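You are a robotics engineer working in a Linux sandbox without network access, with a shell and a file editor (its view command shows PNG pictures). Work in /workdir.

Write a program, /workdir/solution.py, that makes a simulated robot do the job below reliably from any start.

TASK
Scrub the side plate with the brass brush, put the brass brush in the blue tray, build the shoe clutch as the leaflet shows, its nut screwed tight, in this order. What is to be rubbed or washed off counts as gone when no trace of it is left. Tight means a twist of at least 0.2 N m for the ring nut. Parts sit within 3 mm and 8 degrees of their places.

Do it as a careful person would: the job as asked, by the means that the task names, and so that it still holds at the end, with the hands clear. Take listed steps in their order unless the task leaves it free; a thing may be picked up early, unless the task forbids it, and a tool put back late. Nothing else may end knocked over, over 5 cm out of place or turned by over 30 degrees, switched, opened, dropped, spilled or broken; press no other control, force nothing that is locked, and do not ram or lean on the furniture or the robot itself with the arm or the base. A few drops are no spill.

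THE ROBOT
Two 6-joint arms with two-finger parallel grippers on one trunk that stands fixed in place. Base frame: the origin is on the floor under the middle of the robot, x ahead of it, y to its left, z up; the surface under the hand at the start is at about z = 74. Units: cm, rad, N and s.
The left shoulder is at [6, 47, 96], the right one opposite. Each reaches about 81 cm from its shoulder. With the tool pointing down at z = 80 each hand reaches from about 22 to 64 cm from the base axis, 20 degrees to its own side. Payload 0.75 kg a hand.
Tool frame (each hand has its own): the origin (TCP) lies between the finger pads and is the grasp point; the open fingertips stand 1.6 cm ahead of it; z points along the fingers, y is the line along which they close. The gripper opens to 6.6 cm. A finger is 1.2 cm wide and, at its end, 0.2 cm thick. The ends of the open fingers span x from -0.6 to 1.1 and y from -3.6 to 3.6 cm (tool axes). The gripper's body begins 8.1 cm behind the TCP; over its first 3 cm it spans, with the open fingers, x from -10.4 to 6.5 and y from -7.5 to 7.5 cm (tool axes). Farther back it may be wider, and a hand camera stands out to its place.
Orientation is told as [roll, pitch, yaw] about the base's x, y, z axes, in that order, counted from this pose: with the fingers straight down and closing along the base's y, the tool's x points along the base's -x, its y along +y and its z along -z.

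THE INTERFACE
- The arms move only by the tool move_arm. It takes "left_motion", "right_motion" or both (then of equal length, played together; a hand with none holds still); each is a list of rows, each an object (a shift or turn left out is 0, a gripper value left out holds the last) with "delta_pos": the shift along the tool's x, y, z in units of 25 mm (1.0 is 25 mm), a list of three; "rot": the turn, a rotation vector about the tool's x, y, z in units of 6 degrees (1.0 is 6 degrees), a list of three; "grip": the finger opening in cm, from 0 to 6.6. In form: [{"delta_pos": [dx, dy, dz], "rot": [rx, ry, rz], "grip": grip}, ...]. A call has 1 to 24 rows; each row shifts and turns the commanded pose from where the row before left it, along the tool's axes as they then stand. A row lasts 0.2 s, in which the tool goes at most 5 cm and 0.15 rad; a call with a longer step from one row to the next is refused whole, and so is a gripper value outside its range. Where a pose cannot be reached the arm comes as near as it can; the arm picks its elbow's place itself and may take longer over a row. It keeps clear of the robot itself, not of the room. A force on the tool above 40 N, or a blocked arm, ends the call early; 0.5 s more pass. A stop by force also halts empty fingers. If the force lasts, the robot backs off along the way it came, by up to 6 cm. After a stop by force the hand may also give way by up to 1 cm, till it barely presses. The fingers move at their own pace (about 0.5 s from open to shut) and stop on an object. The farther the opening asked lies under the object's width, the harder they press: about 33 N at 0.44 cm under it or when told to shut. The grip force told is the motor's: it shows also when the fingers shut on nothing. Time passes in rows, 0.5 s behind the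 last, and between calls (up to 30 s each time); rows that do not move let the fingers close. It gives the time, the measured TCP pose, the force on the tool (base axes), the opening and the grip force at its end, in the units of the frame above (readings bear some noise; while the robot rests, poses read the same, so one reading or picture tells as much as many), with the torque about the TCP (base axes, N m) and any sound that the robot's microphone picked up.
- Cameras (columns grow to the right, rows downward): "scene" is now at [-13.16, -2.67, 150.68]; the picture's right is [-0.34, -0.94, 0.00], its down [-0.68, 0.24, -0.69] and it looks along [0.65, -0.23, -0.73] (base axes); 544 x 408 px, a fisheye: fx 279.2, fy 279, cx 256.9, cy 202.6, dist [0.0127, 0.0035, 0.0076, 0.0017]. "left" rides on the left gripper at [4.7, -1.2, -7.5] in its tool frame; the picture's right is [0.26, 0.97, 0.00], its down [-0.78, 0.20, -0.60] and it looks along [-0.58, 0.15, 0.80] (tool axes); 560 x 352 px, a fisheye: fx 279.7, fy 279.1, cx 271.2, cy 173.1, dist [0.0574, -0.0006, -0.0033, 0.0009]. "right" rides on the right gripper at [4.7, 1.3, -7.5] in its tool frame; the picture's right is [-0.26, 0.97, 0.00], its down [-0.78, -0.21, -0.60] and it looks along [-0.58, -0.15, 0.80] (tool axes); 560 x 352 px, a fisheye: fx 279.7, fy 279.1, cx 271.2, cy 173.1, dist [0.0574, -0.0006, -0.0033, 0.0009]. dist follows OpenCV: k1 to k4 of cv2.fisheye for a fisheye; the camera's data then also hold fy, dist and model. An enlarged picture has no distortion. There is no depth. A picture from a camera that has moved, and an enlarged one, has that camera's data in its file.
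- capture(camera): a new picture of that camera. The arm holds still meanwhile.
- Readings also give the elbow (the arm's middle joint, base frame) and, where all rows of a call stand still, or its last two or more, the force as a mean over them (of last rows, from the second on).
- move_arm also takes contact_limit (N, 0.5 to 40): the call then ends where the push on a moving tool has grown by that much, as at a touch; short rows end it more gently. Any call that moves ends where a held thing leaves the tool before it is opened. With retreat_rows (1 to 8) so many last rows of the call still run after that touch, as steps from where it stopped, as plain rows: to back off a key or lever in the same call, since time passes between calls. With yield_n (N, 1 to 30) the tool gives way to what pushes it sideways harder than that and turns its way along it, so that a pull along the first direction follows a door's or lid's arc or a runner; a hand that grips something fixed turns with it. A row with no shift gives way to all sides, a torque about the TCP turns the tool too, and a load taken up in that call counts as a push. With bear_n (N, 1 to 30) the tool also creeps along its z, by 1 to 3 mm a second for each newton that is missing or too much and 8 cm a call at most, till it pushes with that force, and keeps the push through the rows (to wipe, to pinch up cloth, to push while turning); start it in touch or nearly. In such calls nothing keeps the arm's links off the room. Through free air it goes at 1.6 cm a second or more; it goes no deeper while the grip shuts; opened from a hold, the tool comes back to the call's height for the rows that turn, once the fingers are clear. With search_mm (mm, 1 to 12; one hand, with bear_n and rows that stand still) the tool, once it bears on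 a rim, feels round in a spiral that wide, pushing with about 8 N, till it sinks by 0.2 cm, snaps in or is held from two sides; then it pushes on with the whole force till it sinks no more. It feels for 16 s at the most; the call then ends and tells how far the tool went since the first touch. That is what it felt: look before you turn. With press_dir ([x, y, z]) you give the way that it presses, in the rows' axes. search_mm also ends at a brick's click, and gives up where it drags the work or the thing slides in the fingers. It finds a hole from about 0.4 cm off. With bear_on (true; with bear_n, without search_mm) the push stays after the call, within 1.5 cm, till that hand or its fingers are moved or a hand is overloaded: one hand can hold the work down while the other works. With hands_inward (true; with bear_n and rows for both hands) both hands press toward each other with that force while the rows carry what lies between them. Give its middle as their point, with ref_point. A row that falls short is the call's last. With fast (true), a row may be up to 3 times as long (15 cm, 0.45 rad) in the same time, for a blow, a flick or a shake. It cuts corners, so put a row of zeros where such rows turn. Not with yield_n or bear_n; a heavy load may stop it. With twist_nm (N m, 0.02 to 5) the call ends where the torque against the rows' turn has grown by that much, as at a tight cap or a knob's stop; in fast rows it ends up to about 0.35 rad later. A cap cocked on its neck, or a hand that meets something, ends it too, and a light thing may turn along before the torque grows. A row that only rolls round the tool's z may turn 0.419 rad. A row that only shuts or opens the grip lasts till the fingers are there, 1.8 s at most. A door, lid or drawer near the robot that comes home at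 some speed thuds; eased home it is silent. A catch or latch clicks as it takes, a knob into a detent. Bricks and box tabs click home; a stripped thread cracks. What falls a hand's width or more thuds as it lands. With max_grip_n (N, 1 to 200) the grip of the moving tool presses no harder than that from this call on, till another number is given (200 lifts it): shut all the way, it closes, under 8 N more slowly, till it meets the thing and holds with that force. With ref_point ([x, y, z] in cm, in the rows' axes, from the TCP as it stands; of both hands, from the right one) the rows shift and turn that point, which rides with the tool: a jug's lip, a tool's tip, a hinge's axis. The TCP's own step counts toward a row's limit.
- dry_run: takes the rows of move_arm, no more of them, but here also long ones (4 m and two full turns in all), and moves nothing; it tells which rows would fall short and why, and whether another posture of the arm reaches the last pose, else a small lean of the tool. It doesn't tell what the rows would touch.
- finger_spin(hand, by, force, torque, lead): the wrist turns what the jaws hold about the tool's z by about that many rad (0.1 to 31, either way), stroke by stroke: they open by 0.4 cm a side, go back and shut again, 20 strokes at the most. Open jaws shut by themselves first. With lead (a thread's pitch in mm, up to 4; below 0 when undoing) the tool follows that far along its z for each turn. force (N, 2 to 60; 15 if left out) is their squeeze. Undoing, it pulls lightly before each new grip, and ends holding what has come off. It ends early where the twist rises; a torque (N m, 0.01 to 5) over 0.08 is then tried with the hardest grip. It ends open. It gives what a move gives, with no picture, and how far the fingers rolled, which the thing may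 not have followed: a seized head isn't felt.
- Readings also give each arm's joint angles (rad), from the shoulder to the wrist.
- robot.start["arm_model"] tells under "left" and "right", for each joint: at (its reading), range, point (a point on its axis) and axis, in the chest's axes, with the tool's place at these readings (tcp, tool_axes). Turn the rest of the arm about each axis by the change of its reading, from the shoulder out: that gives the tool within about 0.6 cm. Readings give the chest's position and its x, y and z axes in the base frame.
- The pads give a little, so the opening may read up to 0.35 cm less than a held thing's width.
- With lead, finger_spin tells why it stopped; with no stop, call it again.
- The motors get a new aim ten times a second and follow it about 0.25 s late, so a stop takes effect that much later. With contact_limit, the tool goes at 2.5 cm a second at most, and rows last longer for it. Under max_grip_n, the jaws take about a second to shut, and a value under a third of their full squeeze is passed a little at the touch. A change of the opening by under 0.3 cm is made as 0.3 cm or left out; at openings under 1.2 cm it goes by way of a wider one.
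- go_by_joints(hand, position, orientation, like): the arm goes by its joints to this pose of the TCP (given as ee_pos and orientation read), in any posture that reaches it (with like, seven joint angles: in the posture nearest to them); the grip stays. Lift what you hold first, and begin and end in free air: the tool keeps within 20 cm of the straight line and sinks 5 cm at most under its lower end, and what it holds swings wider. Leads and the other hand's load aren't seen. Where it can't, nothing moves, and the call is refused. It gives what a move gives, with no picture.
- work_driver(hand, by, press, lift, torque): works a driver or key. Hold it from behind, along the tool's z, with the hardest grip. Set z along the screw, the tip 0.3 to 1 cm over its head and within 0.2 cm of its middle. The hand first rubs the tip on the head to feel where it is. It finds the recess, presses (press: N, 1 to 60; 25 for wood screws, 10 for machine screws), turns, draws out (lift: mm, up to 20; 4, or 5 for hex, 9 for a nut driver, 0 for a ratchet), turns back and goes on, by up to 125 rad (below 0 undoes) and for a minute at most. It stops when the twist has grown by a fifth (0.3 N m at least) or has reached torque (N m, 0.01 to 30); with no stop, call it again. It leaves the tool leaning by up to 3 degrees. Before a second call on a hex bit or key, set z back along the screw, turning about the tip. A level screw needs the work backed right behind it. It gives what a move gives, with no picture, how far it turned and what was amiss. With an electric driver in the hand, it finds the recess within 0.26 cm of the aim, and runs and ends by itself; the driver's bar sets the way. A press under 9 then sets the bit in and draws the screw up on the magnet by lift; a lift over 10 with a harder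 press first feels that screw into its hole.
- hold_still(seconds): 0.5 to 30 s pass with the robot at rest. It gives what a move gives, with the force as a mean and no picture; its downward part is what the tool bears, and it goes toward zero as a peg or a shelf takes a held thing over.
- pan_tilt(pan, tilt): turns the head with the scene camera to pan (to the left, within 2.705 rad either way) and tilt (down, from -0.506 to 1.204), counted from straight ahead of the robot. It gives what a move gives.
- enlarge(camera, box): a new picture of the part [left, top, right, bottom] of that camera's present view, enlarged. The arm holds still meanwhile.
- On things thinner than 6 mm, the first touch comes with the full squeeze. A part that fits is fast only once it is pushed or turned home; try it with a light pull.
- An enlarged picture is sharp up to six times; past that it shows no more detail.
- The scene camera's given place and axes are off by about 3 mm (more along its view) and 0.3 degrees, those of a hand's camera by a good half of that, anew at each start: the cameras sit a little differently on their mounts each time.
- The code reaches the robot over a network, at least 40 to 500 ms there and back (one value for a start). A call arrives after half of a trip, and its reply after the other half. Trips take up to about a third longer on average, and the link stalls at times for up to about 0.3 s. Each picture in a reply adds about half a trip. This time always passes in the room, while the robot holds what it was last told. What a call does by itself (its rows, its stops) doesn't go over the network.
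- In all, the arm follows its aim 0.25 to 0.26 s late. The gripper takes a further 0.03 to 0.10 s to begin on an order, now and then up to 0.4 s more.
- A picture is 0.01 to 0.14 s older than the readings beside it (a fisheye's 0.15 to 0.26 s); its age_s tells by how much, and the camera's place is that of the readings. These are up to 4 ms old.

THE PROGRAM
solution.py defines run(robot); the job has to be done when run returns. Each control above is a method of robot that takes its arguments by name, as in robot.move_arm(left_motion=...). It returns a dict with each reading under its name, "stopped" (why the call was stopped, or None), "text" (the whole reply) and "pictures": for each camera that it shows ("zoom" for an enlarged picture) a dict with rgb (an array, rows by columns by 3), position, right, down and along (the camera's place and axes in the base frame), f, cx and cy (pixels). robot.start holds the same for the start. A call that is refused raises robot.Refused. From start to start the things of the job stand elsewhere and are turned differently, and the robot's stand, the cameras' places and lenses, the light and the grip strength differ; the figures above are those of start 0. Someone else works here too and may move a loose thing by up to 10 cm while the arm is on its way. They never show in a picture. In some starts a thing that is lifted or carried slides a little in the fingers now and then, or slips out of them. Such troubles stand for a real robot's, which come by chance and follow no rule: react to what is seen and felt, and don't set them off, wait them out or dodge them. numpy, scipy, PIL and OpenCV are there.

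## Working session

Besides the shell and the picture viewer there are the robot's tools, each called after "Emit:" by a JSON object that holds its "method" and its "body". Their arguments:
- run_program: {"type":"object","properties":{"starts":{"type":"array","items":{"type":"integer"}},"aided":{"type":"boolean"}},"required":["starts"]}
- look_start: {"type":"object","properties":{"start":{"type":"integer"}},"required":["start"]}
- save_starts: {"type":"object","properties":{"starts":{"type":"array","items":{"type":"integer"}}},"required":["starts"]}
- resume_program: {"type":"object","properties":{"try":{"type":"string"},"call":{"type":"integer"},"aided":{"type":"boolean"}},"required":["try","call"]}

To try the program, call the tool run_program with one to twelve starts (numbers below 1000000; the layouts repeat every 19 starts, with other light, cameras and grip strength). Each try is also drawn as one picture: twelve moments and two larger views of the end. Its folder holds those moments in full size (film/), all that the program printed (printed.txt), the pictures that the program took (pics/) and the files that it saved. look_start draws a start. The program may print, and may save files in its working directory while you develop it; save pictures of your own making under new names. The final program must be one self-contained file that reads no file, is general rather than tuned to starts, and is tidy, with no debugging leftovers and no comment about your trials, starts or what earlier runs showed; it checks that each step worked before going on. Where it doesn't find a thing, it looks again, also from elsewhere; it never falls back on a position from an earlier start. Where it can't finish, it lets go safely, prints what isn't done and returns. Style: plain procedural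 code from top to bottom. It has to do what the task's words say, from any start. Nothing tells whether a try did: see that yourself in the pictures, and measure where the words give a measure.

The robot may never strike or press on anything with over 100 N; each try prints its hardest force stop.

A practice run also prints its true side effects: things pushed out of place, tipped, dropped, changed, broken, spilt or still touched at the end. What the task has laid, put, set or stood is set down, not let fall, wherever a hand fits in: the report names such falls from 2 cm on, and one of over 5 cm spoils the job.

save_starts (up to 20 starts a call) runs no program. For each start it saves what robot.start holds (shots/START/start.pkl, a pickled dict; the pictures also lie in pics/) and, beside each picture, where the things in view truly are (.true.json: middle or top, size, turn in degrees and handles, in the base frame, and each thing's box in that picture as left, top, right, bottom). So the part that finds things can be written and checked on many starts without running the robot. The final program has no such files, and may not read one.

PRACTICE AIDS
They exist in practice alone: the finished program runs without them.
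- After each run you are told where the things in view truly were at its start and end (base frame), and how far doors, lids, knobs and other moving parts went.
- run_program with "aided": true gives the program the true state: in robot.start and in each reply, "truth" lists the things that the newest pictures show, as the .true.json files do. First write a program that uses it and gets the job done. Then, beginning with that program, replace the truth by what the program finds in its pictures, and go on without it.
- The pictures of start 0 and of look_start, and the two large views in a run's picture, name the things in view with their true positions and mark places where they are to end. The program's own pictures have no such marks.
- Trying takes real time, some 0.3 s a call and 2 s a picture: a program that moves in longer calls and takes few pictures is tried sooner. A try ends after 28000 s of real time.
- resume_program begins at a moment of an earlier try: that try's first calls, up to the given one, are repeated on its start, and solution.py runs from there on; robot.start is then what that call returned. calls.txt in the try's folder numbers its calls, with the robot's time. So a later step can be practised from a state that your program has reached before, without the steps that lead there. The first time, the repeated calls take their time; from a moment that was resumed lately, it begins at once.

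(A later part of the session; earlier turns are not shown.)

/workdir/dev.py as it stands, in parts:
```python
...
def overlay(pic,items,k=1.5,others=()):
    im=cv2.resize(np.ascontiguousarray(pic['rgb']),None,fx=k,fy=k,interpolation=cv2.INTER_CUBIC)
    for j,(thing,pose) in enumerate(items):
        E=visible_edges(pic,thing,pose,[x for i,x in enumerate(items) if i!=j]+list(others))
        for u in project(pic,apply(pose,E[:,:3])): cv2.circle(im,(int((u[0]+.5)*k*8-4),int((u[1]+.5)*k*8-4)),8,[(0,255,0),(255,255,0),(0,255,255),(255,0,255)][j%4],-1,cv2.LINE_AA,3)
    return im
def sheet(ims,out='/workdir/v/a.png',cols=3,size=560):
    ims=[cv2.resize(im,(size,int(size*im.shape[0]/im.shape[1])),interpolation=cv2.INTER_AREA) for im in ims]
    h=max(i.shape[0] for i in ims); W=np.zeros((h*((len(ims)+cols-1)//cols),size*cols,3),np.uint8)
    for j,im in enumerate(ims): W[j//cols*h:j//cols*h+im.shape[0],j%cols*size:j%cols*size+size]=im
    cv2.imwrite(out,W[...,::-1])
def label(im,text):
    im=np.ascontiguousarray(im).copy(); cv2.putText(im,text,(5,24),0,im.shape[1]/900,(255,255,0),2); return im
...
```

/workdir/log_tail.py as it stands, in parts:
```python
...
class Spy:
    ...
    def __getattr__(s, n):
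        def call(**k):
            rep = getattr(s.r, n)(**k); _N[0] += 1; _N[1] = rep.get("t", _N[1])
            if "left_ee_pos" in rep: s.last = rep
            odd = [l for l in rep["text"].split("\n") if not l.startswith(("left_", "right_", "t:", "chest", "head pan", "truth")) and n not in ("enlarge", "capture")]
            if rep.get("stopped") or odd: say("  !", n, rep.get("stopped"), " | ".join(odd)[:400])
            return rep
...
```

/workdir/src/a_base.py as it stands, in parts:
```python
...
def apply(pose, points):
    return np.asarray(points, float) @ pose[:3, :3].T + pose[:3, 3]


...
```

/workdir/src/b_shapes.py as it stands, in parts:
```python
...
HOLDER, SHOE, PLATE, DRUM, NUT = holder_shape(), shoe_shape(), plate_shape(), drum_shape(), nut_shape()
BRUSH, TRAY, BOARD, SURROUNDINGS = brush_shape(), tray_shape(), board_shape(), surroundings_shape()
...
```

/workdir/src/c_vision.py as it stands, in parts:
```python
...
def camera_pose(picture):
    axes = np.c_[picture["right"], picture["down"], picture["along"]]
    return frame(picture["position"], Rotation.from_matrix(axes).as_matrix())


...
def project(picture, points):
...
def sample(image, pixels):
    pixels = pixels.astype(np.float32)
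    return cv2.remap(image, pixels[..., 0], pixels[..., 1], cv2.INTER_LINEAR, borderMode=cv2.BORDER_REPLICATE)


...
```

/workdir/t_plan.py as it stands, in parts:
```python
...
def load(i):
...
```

View /workdir/runs/008_start3/film.png

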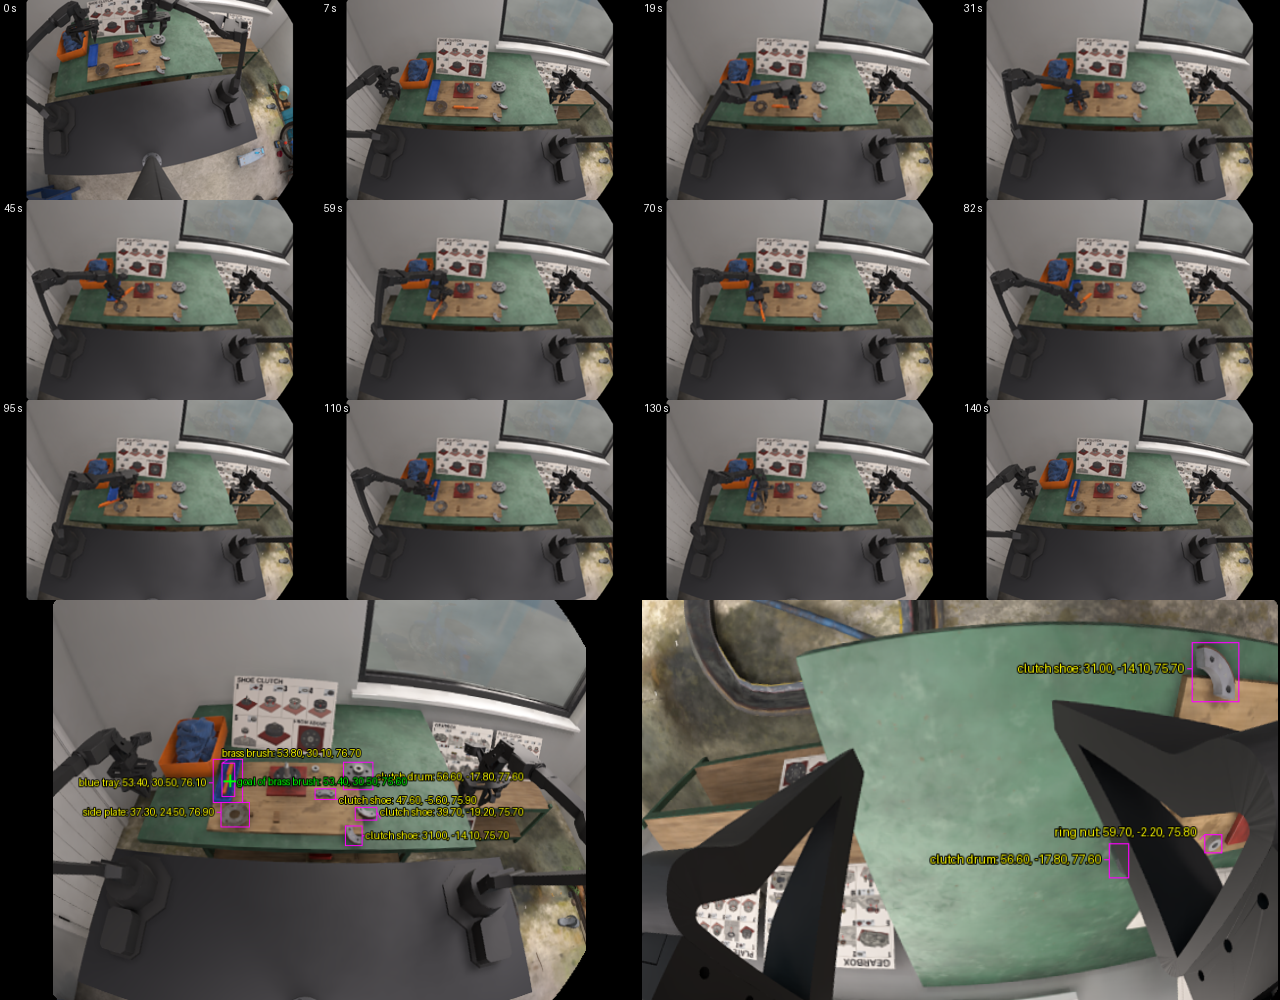

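```bash
cd /workdir && sed -i 's/"head pan", "truth")) and n/"head pan", "truth")) and "joints allow" not in l and n/' log_tail.py && grep -v "joints allow" runs/008_start3/log.txt | cut -c1-200 | tail -n +151; grep "  !" runs/008_start3/log.txt | grep -v "None" | cut -c1-500; grep "^\[31 " runs/008_start3/log.txt | cut -c1-600
```

```text
[86 103] put_down left
[87 104]   move l 2 to [46.48 30.79 79.64] by [ 0.71  0.95 -2.35] err [-0.11 -0.07 -0.06] dq 5 -0 2 -94 -9 106 F [ 2. -2.  3.] w1.04 
[88 104]     fit brush q0.60 d [ 0.25  0.05 -0.1 ] r [-1.4 -0.5  1. ] 1
[88 104]     fit brush q0.60 d [ 0.25  0.05 -0.1 ] r [-1.4 -0.5  1. ] 27
[89 106]   move l 1 to [46.74 30.73 78.45] by [ 0.38  0.01 -1.13] err [-0.18 -0.38 -0.08] dq -11 2 -2* 1 6 -13 F [-7.  3.  4.] w1.04 
[90 107]   move l 3 to [46.74 30.73 76.95] by [ 0.18  0.38 -1.42] err [ 0.03 -0.16  0.35] dq 1 -9 0* -144 -6 140 F [-7.  1. 10.] w1.04 
[90 107] let_go left
[92 110]   move l 3 to [45.18 30.65 80.98] by [-1.72  0.32  3.53] err [-0.11  0.29  0.1 ] dq 6* -7* 7 -22* 1* 26* F [ 9. -4. -8.] w2.45 
[92 110] OK exp_scrub
[92 110] park left
[93 112]   move l 9 to [28. 44. 98.] by [-17.07  13.06  16.92] err [-0.31  2.57 -0.12] dq 28* -4 4 100 12 -74 F [ 7. -1.  0.] w2.45 
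[93 112] park right
[93 112] survey
[100 112]    -> survey {'board': ([48.0, 8.8, 75.2], 0), 'holder': ([53.5, 8.5, 79.2], 0), 'tray': ([53.8, 31.2, 76.1], 0), 'plate': ([38.2, 23.1, 76.7], 0), 'brush': ([53.9, 30.7, 77.2], 7), 'drum': 
[100 112] OK clear_view
[100 112] plan_move plate 6.0
[100 112]    -> plan_move left merit 0.91 p41>p41 to [53.52  8.49 80.45] yaw 120 goal True cpu3.9
[100 112] park right
[100 112] take left plate
[101 123]   move l 22 to [42.9  20.77 81.25] by [ 15.2  -25.8  -16.63] err [-0.96 -0.8  -0.08] dq -32* 5* -6* 16 17 -32 F [-15.   7.   3.] w4.55 
[102 123]     fit plate q0.82 d [-0.71 -0.43  0.38] r [ 4.6  0.  -1.1] 3
[102 123]     hand l off [-0.71 -0.09 -0.57] twist [ 6.1 -0.9 -3.2] band [ 5. 26. 14.  7. 18.  8.]
[103 125]   move l 2 to [40.67 19.71 79.28] by [-1.26 -0.26 -1.51] err [ 0.1  -0.04 -0.26] dq 1 3* 1* -2* -10* -3* F [17. -8. -7.] w4.55 
[104 125]     fit plate q0.84 d [-0.03 -0.11  0.04] r [ 0.5 -0.   0.3] 1
[104 125]     hand l off [-0.71 -0.09 -0.61] twist [ 6.1 -0.9 -3.2] band [ 5. 28. 14.  8. 14.  8.]
[105 126]   move l 2 to [39.26 19.42 77.57] by [-1.52 -0.25 -1.41] err [ 0.11 -0.16  0.16] dq -3 -0 -9 2* 4 -2* F [15. -7. -6.] w4.55 
[106 127]   move l 1 to [39.26 19.42 77.57] by [-0.11  0.16 -0.16] err [-0.02  0.14 -0.07] dq 3* -2 8 -1 -6 6 F [12. -6. -7.] w4.55 
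[108 129]   move l 2 to [39.24 19.33 79.63] by [0. 0. 2.] err [-0.19  0.23 -0.03] dq 1 -0 6 4 6* -7* F [-8.  4.  1.] w0.00 STOP
[108 129] take FAILED the left arm was stopped on its way, or lost its load
[108 129] FAILED fit_plate the left arm was stopped on its way, or lost its load
[108 129] let_go left 1.0
[110 132]   move l 3 to [41.31 19.84 82.76] by [2.25 0.28 3.17] err [-0.04  0.4  -0.07] dq 8 -6* 16* -0* -4 -10 F [-13.   5.   1.] w1.01 
[111 133]   move l 4 to [43.21 20.5  87.98] by [1.93 0.26 5.28] err [-0.07  0.49 -0.13] dq 9 -11 27 2* -11 -8 F [-14.   6.  -0.] w1.01 
[111 133] park left
[112 138]   move l 20 to [28. 44. 98.] by [-15.13  23.01  10.15] err [-0.3   0.24  0.1 ] dq 18 -30* 20* -10* -14* 1 F [ 8. -0.  3.] w1.01 
[112 138] park right
[112 138] survey
[119 138]    -> survey {'board': ([48.0, 8.8, 75.2], 0), 'holder': ([53.5, 8.5, 79.2], 0), 'tray': ([53.7, 31.2, 76.1], 0), 'plate': ([37.5, 25.2, 76.7], 0), 'brush': ([53.9, 30.7, 77.1], 7), 'drum': 
[119 138] OK clear_view
[31 34]   ! move_arm stopped in row 9 (left hand): the force on the tool passed its limit at 40 N (the readings are from after the stop); the commanded pose is now the measured one left joints allow a turn about the tool's z of: [4.887, -1.047] | stops so far: 1, the hardest at 40 N | stopped in row 9 (left hand): the force on the tool passed its limit at 40 N (the readings are from after the stop); the commanded pose is now the measured one
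[76 88]   ! move_arm stopped in row 6 (left hand): the force on the tool passed its limit at 40 N (the readings are from after the stop); the commanded pose is now the measured one left joints allow a turn about the tool's z of: [5.061, -0.873] | stops so far: 2, the hardest at 40 N | stopped in row 6 (left hand): the force on the tool passed its limit at 40 N (the readings are from after the stop); the commanded pose is now the measured one
[78 91]   ! move_arm stopped in row 7 (left hand): the force on the tool passed its limit at 40 N (the readings are from after the stop); the commanded pose is now the measured one left joints allow a turn about the tool's z of: [5.411, -0.524] | stops so far: 3, the hardest at 40 N | stopped in row 7 (left hand): the force on the tool passed its limit at 40 N (the readings are from after the stop); the commanded pose is now the measured one
[108 129]   ! move_arm stopped in row 3 (left hand): the held thing left the tool; the commanded pose is now the measured one left joints allow a turn about the tool's z of: [0.698, -5.236] | stops so far: 3, the hardest at 40 N | stopped in row 3 (left hand): the held thing left the tool; the commanded pose is now the measured one
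[31 34]   ! move_arm stopped in row 9 (left hand): the force on the tool passed its limit at 40 N (the readings are from after the stop); the commanded pose is now the measured one left joints allow a turn about the tool's z of: [4.887, -1.047] | stops so far: 1, the hardest at 40 N | stopped in row 9 (left hand): the force on the tool passed its limit at 40 N (the readings are from after the stop); the commanded pose is now the measured one
[31 34]   move l 8 to [37.74 20.64 78.91] by [ 1.36 -1.96 -0.93] err [-0.88  0.79  0.79] dq -4* -51 60 11* -18 362 F [ 9. -7. -2.] w1.24 STOP
```

```bash
cd /workdir && cat >> dev.py <<'E'
def looks(run):
    L={}; f=open(f'/workdir/runs/{run}/looks.pkl','rb')
    while True:
        try: r=pickle.load(f)
        except EOFError: break
        if 'pic' in r:
            r['pic']['rgb']=cv2.imdecode(r['pic']['jpg'],1); r['fits']=[]; L[r['n']]=r
        elif r['fit'] in L: L[r['fit']]['fits'].append((r['name'],camera_pose(L[r['fit']]['pic'])@r['pose'],r['q']))
    return L
SH=dict(holder=HOLDER,shoe=SHOE,plate=PLATE,drum=DRUM,nut=NUT,brush=BRUSH,tray=TRAY,board=BOARD,surroundings=SURROUNDINGS)
def show(run,ns,cols=3,size=560,fits=True):
    L=looks(run); ims=[]
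    for n in ns:
        r=L[n]; best={}
        for nm,p,q in r['fits']:
            if q>=best.get(nm,(0,0))[1]: best[nm]=(p,q)
        ims.append(label(overlay(r['pic'],[(SH[nm],p) for nm,(p,q) in best.items()] if fits else []),f"{n} "+" ".join(f"{nm} {q:.2f}" for nm,(p,q) in best.items())))
    sheet(ims,cols=cols,size=size)
E
cat > show.py <<'E'
from dev import *
a=sys.argv; ns=[int(x) for x in a[2].split(',')]
show(a[1],ns,int(a[3]) if len(a)>3 else 3,int(a[4]) if len(a)>4 else 500,len(a)<=5)
E
python3 show.py 008_start3 23,37,52,67,82,83,38,53,68 3 500 n
```

```text
(no output)
```

View /workdir/v/a.png

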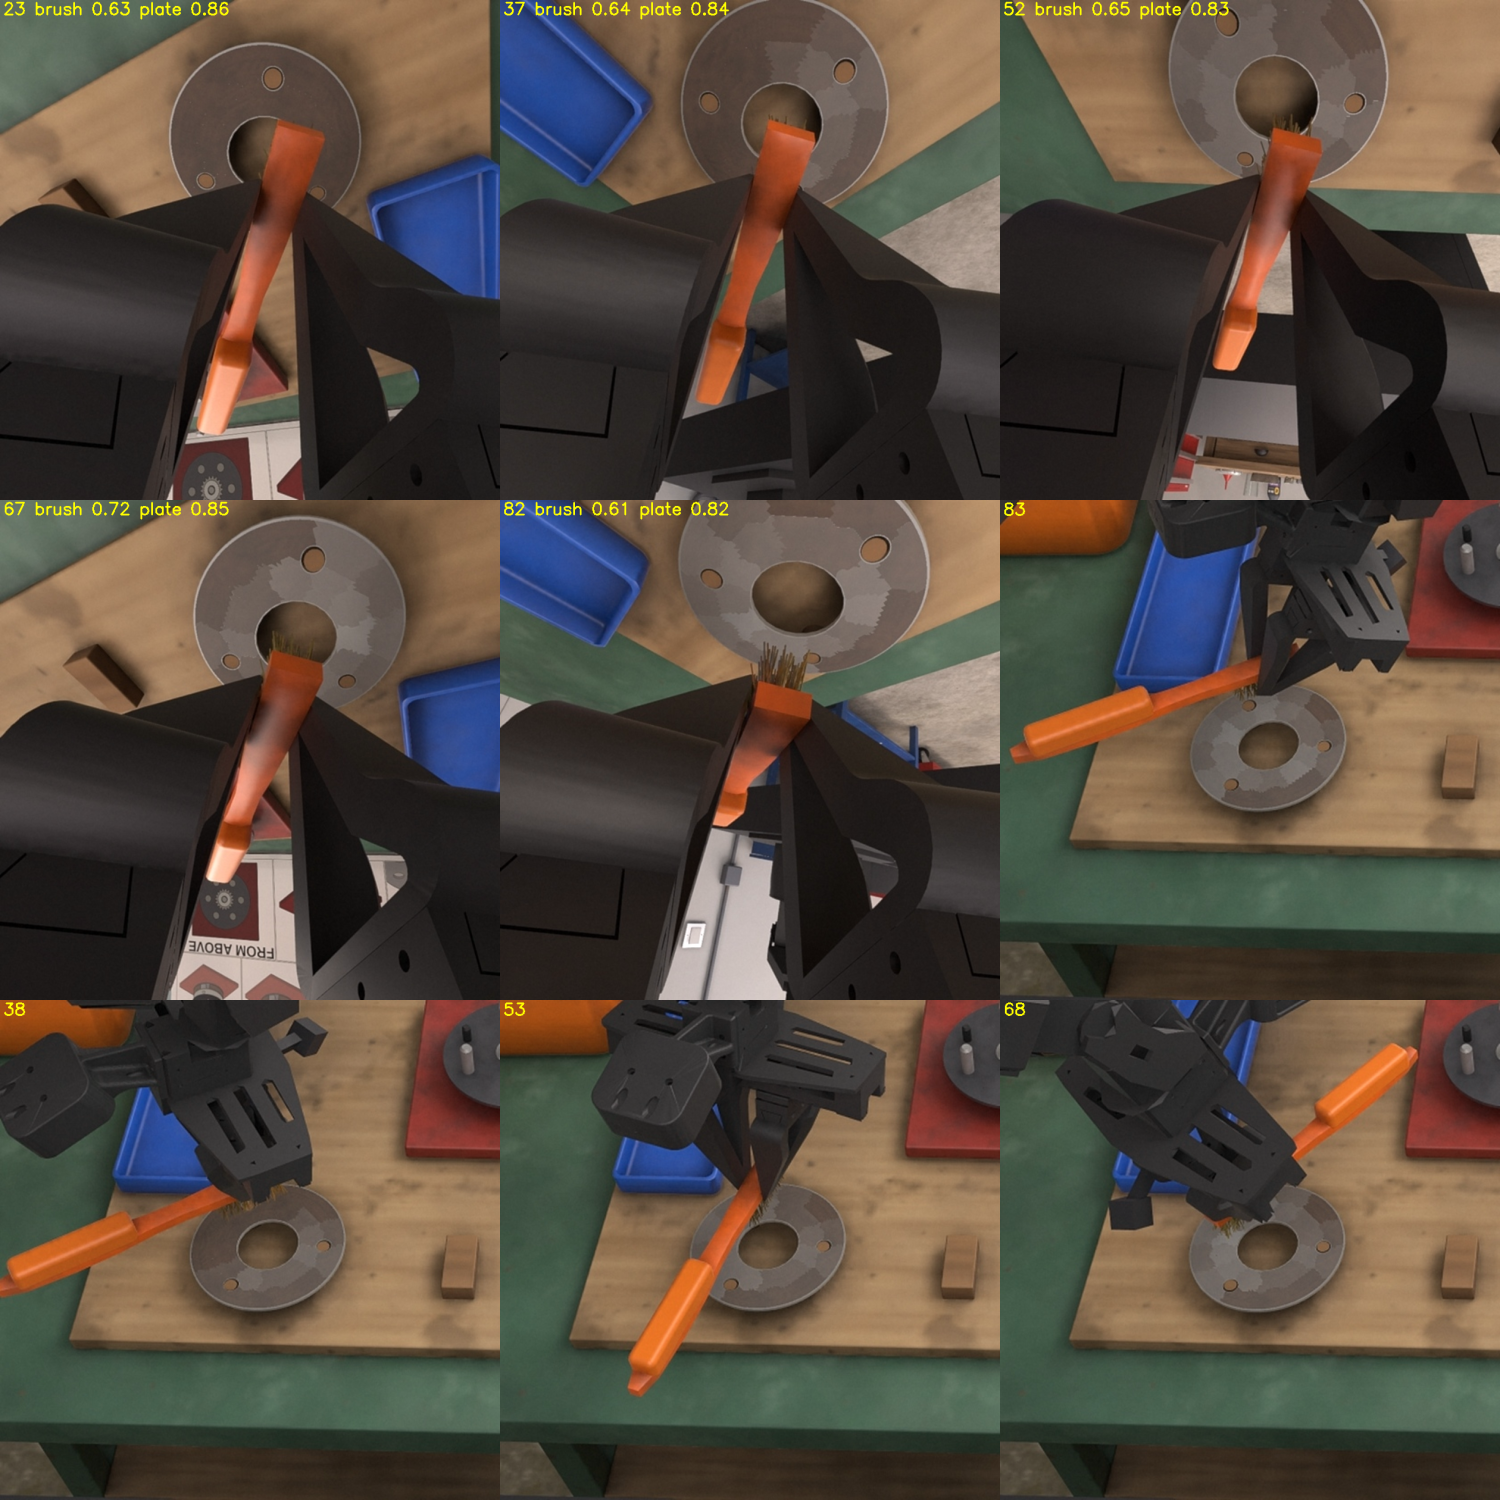

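```bash
cd /workdir && cat > t.py <<'E'
from dev import *
L=looks('008_start3'); ims=[]
def rect(r,P=None):
    P=P if P is not None else [p for n,p,q in r['fits'] if n=='plate'][-1]
    P0=L[23]['state']['world']['plate'][1]
    g=np.linspace(-5.2,5.2,400); X,Y=np.meshgrid(g,-g); pts=np.dstack([X,Y,0*X+.2])
    return sample(r['pic']['rgb'],project(r['pic'],apply(P,pts)))
for n in (23,37,52,67,82,102):
    ims.append(label(np.clip((rect(L[n]).astype(float)-60)*2.2,0,255).astype(np.uint8),str(n)))
sheet(ims,cols=3,size=520)
E
python3 t.py
```

```text
(no output)
```

View /workdir/v/a.png

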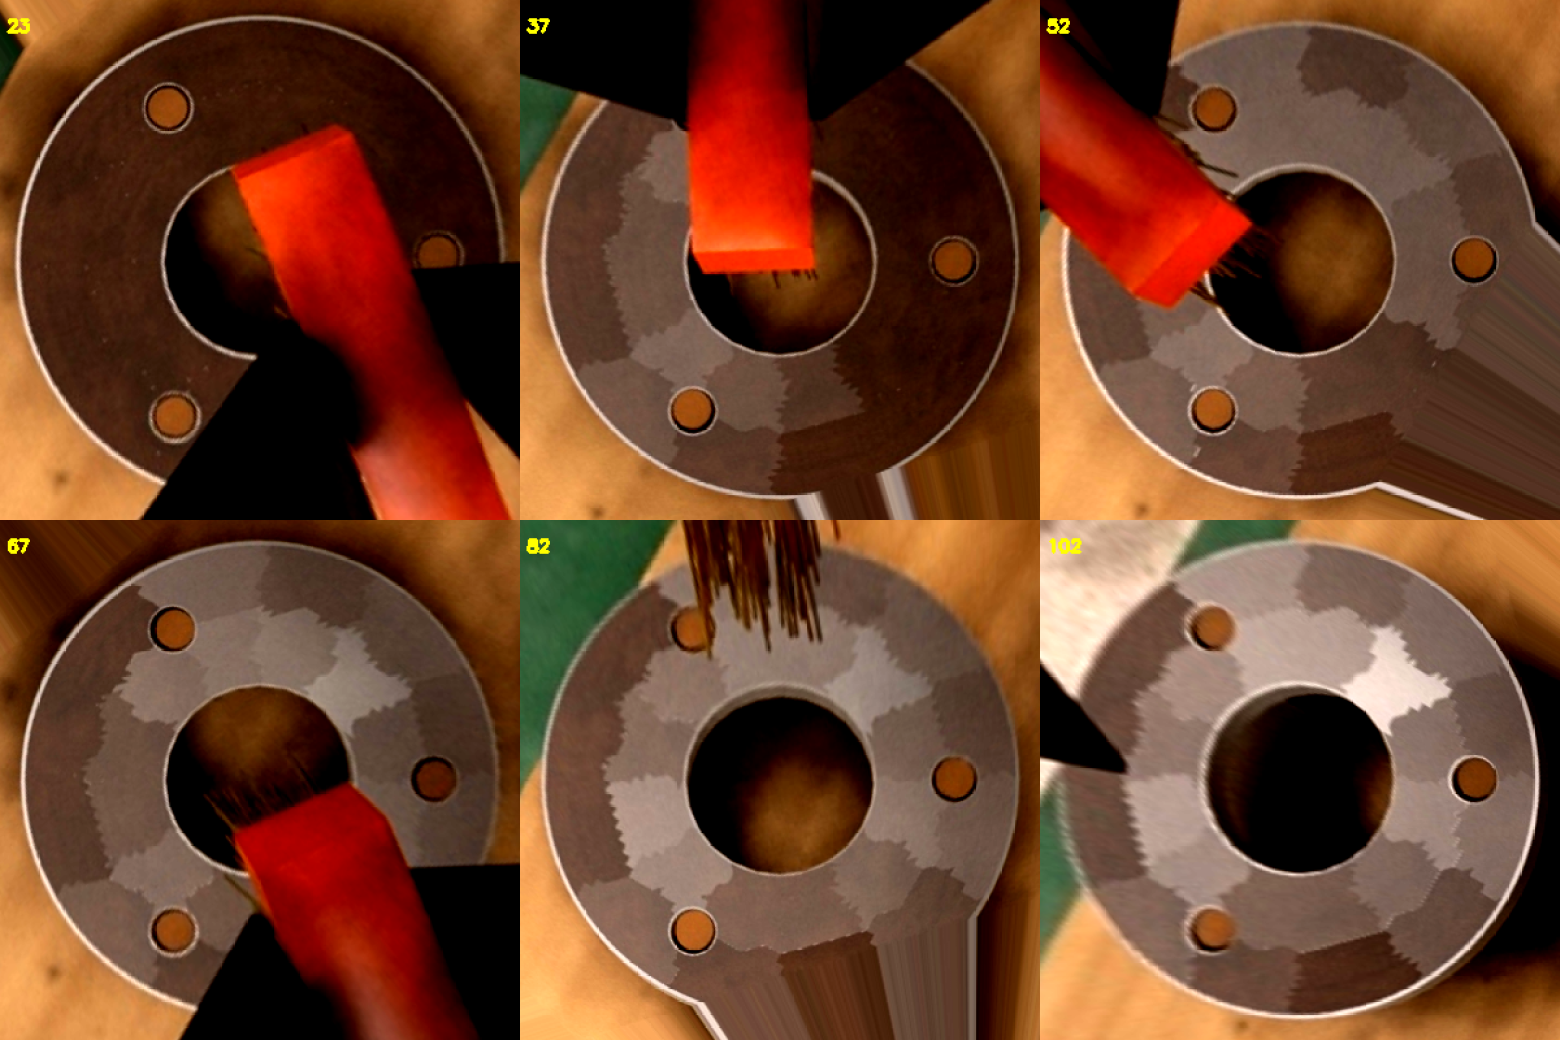

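```bash
cd /workdir && grep -v "joints allow" runs/008_start7/log.txt | grep -v "  hand \| park " | cut -c1-210 | head -130; sed -n 105,110p runs/008_start3/calls.txt | cut -c1-300; ls runs/008_start3
```

```text
[1 3]   move l 10 to [28. 44. 98.] by [-5.45 32.78 -4.22] err [-0.15 -0.23  0.09] dq 11 -23* 15 -25* -16* 13 F [ 7. -1.  1.] w6.60 
[2 6]   move r 9 to [ 28. -44.  98.] by [ -4.39 -29.9   -3.7 ] err [ 0.16 -0.11  0.11] dq -19* -11* 5 15 -15* -23* F [8. 0. 3.] w6.60 
[4 7] survey
[12 7]    -> survey {'board': ([48.1, -6.9, 75.2], 0), 'holder': ([53.7, -6.9, 79.2], 0), 'tray': ([53.6, 15.3, 76.1], 0), 'plate': ([38.3, 7.7, 76.7], 0), 'brush': ([37.7, -8.9, 77.1], 4), 'drum': ([48.8, -32.
[12 7] plan_move drum 7.5
[12 7]    -> plan_move right merit 1.41 p24>p24 to [53.67 -6.94 78.6 ] yaw 100 goal True cpu4.4
[12 7] take right drum
[13 22]   move r 16 to [ 49.17 -30.51  84.45] by [ 21.01  13.6  -13.66] err [-0.23  0.66 -0.24] dq 21* 17* -16* -14* 19* 19* F [-12.  -7.   0.] w5.49 
[14 22]     fit drum q0.81 d [ 0.46 -0.02  0.25] r [-2.5 -2.2 -0. ] 3
[15 24]   move r 2 to [ 49.32 -31.27  82.3 ] by [ 0.38 -1.42 -1.66] err [-0.14 -0.12 -0.35] dq -3* -2 15* 5 -17* 2 F [2. 1. 4.] w5.49 
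[16 24]     fit drum q0.81 d [-0.13  0.14 -0.03] r [0.1 0.2 0.1] 1
[17 26]   move r 2 to [ 49.12 -32.11  80.32] by [-0.06 -0.72 -1.65] err [-0.04 -0.1  -0.09] dq -1 3 -2 0 5 -1 F [-3. -1.  4.] w5.49 
[19 28]   move r 2 to [ 49.07 -32.21  82.22] by [0. 0. 2.] err [-0.06  0.05 -0.03] dq -1 4* -6* 7* 8* -8* F [  2.   2. -14.] w3.90 
[20 28]     fit drum q0.84 d [ 0.16  0.02 -0.13] r [0.3 0.5 1. ] 1
[20 28]    -> take w 3.9 of 4.0 in hand d [ 0.15  0.02 -0.12] r [0.3 0.5 1. ] cpu0.3
[21 34]   move r 22 to [53.67 -6.96 92.23] by [ 4.66 25.2  10.04] err [-0.1   0.12 -0.34] dq 6* 14 -16* -11* 15* 7* F [20. 20. -4.] w3.90 
[22 34]     fit drum q0.88 d [ 0.01 -0.   -0.  ] r [ 0.4 -0.2  0.3] 1
[23 34]     fit drum q0.83 d [ 0.11 -0.56  0.12] r [ 2.6  2.9 -0. ] 1
[24 34] truth [('clutch drum', [53.4, -7.5, 89.2], -170.0, 4), ('drive plate on its holder', [53.3, -7.0, 80.1], -90.0, 0)]
[25 37]   move r 1 to [53.68 -6.97 90.63] by [-0.25  0.55 -1.25] err [-0.11  0.08 -0.46] dq -1 2* 9 10 -10 0 F [-2. -0. -0.] w3.90 
[26 37]     fit drum q0.84 d [-0.06 -0.05 -0.15] r [-0.1  0.3  0. ] 1
[26 37]     misfit z10.40 [-0.39  0.07 -0.45] r [0.2 0.8 0.1]
[27 39]   move r 1 to [53.68 -6.97 90.63] by [ 0.32 -0.05  0.46] err [ 0.47 -0.49  0.14] dq -9* 8 -19* -4 17* -3 F [-0. -0. -3.] w3.90 
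[28 39]     fit drum q0.86 d [ 0.08 -0.04  0.01] r [-0.2 -0.1  0. ] 1
[28 39]     misfit z10.40 [ 0.57 -0.59  0.14] r [-0.7 -0.1 -0.7]
[29 41]   move r 1 to [53.68 -6.97 90.63] by [-0.56  0.53 -0.14] err [-0.35  0.09 -1.16] dq 4* 14* 8* 4* -3* 3 F [-3. -3. -2.] w3.90 STOP
[29 41] FAILED exp_drum the right arm was stopped on its way, or lost its load
[29 41] let_go right 1.0
[31 44]   move r 3 to [51.9  -7.24 92.12] by [-1.37  0.01  3.72] err [-0.25 -0.14  1.66] dq 4 -59 63* -15 -43* 9* F [ 6.  8. -5.] w4.92 
[32 46]   move r 4 to [50.38 -7.45 99.5 ] by [-1.27 -0.07  5.72] err [-0.39 -0.25  1.49] dq 5 -60 67 -14 -45 9 F [ 2.  2. -7.] w4.92 
[33 50]   move r 12 to [ 28. -44.  98.] by [-22.   -36.3   -2.99] err [-0.86 -0.53  0.13] dq -24* -82 55* 8 -37 -29 F [7. 2. 3.] w4.92 
[33 50] survey
[40 50]    -> survey {'board': ([48.1, -6.9, 75.2], 0), 'holder': ([53.6, -7.0, 79.2], 0), 'tray': ([53.6, 15.3, 76.1], 0), 'plate': ([38.2, 7.7, 76.7], 0), 'brush': ([37.7, -8.9, 77.1], 4), 'shoe 1': ([45.4, -
[40 50] OK clear_view
[40 50] plan_move nut 2.5
[40 50]    -> plan_move left merit 0.93 p10>p12 to [47.61  6.11 75.2 ] yaw -90 goal False cpu2.9
[40 50] take left nut
[41 62]   move l 17 to [51.9   7.42 81.92] by [ 24.19 -36.38 -16.12] err [-0.69 -0.36 -1.54] dq -20* 39* -26 24* 20 -23* F [ 4. -4.  3.] w4.29 
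[42 62]     fit nut q0.65 d [-0.34 -0.85  0.29] r [-3.5 -2.4  0.2] 3
[43 64]   move l 2 to [51.8   6.74 79.64] by [ 0.59 -0.32 -0.46] err [0.04 0.26 0.15] dq 7* -9* 13 -10* -5 3* F [ 17. -16.  -5.] w4.29 
[44 64]     fit nut q0.66 d [-0.09  0.11 -0.09] r [-0. -0. -0.] 1
[45 66]   move l 2 to [52.18  6.65 77.5 ] by [ 0.34 -0.35 -2.38] err [ 0.28 -0.33  0.16] dq -2* 5* -12* 6* -8 -2* F [-12.  12.   4.] w4.29 
[46 67]   move l 1 to [52.18  6.65 77.5 ] by [-0.28  0.33 -0.16] err [-0.23  0.47 -0.18] dq 3* -4* 13* -2* 9* 7* F [ 18. -15.  -7.] w4.29 
[48 70]   move l 2 to [51.84  7.26 79.34] by [0. 0. 2.] err [-0.25  0.18  0.14] dq 0 -7 8* -3 10 8 F [ 4. -4. -7.] w2.67 
[49 70]     fit nut q0.58 d [-0.47  0.03 -0.1 ] r [-0.1 -1.4  0. ] 1
[49 70]     fit nut q0.59 d [-0.47  0.01 -0.12] r [ 1.1  7.7 -0.8] 27
[49 70]    -> take w 2.67 of 2.81 in hand d [-0.47  0.01 -0.1 ] r [ 1.7 -1.4  9.1] cpu0.5
[49 70] put_down left
[50 74]   move l 12 to [47.59  6.46 79.81] by [-4.   -0.98  0.33] err [-0.29  0.24 -0.49] dq -0 11 -5* 2 18 -4 F [ 5. -4. -6.] w2.67 
[51 74]     fit nut q0.64 d [-0.01  0.    0.01] r [-0.1 -0.2  0. ] 1
[52 76]   move l 1 to [47.59  6.46 78.53] by [ 0.29 -0.24 -0.79] err [ 0.   -0.37  0.1 ] dq -5* -9* 15 -3 -29* 6 F [ 1. -2.  3.] w2.67 
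[53 78]   move l 4 to [47.59  6.46 77.03] by [-0.    0.37 -1.6 ] err [ 0.15 -0.13  0.31] dq 0* 4 -19* 0 15* -11* F [-14.  12.   2.] w2.67 
[53 78] let_go left
[55 81]   move l 3 to [47.87  6.89 81.27] by [0.01 0.64 3.94] err [0.08 0.21 0.22] dq 1 -2* -5* 8* 13 -10 F [ 16. -14.  -4.] w4.08 
[55 81] plan_move nut 2.5
[55 81]    -> plan_move right merit 1.38 p33>p33 to [53.62 -6.95 84.  ] yaw -150 goal True cpu2.3
[56 87]   move l 16 to [28. 44. 98.] by [-19.95  36.9   16.51] err [-0.52  0.2   0.25] dq 10 -33 16 -4 1 -1 F [ 6. -1.  2.] w4.08 
[56 87] take right nut
[57 92]   move r 16 to [45.47  4.31 81.14] by [ 18.53  48.82 -16.86] err [-1.12  0.4  -2.22] dq 25* 38* -1* -45* -7* 56* F [ -8. -14.   5.] w4.32 
[58 92]     fit nut q0.75 d [-0.14  1.06 -0.08] r [ 0.5  0.1 -0. ] 3
[59 94]   move r 2 to [46.29  6.14 79.2 ] by [1.95 1.44 0.2 ] err [ 0.05 -0.02 -0.06] dq -2* 5 -10 10* 9* -14* F [-10. -17.   3.] w4.32 
[60 94]     fit nut q0.65 d [ 0.06 -0.23  0.04] r [ 0.1 -0.2 -0. ] 1
[61 95]   move r 2 to [47.26  6.7  77.36] by [ 0.92  0.57 -1.74] err [-0.05 -0.18 -0.01] dq 0 -8 17 -9* -7 -0 F [-12. -18.   4.] w4.32 
[63 98]   move r 2 to [47.25  6.53 79.36] by [0. 0. 2.] err [-0.02  0.01  0.07] dq -1 -1* -2* 6* 3 10 F [13. 22. -8.] w2.67 
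[64 98]     fit nut q0.59 d [-0.08  0.02  0.04] r [-0.4  0.1  0.5] 1
[64 98]     fit nut q0.59 d [-0.08  0.02  0.04] r [-0.4  0.1  0.5] 27
[64 98]    -> take w 2.67 of 2.81 in hand d [-0.08  0.02  0.04] r [-0.4  0.1  0.5] cpu0.4
[64 98] range [ -6. 129.]
[64 98] approach_holder right
[65 104]   move r 19 to [54.16 -9.72 90.16] by [  6.94 -16.26  10.73] err [-0.36  0.46  0.38] dq 1* -14* 25 30 -14* -45 F [4. 2. 4.] w2.67 
[66 104]     fit nut q0.79 d [-0.02 -0.02  0.07] r [ 0.2  0.1 -0.3] 1
[66 104]     fit holder q0.23 d [-0.57 -1.22 -1.24] r [ 1.6  1.4 -0.7] 3
[66 104] approach_holder FAILED the holder is not where it was seen
[66 104] FAILED exp_nut the holder is not where it was seen
[66 104] let_go right 1.0
[68 107]   move r 3 to [ 54.41 -11.19  93.88] by [ 0.63 -1.89  3.37] err [ 0.3  -0.4   0.13] dq -8* -0* -5* -2* 4* 4* F [ 2.  2. -6.] w3.66 
[69 109]   move r 4 to [ 55.23 -13.21  99.47] by [ 0.53 -1.62  5.47] err [-0.2  -0.58 -1.43] dq -6 -92* 228 -13* -94 -53 F [22.  9.  2.] w3.66 
[70 113]   move r 15 to [ 28. -44.  98.] by [-27.04 -30.22  -0.04] err [ 0.75 -0.13  1.4 ] dq -19 -12* -38* 8* 12* 5 F [8. 2. 4.] w3.66 
[70 113] survey
[72 113] survey FAILED the holder is not clear to see
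[72 113] FAILED clear_view the holder is not clear to see
105 126.0 s move_arm
106 126.7 s move_arm
107 127.7 s move_arm
108 129.4 s move_arm
109 130.4 s move_arm
110 131.7 s move_arm
calls.txt
film
film.png
log.txt
looks.pkl
pics
printed.txt
solution.py
```

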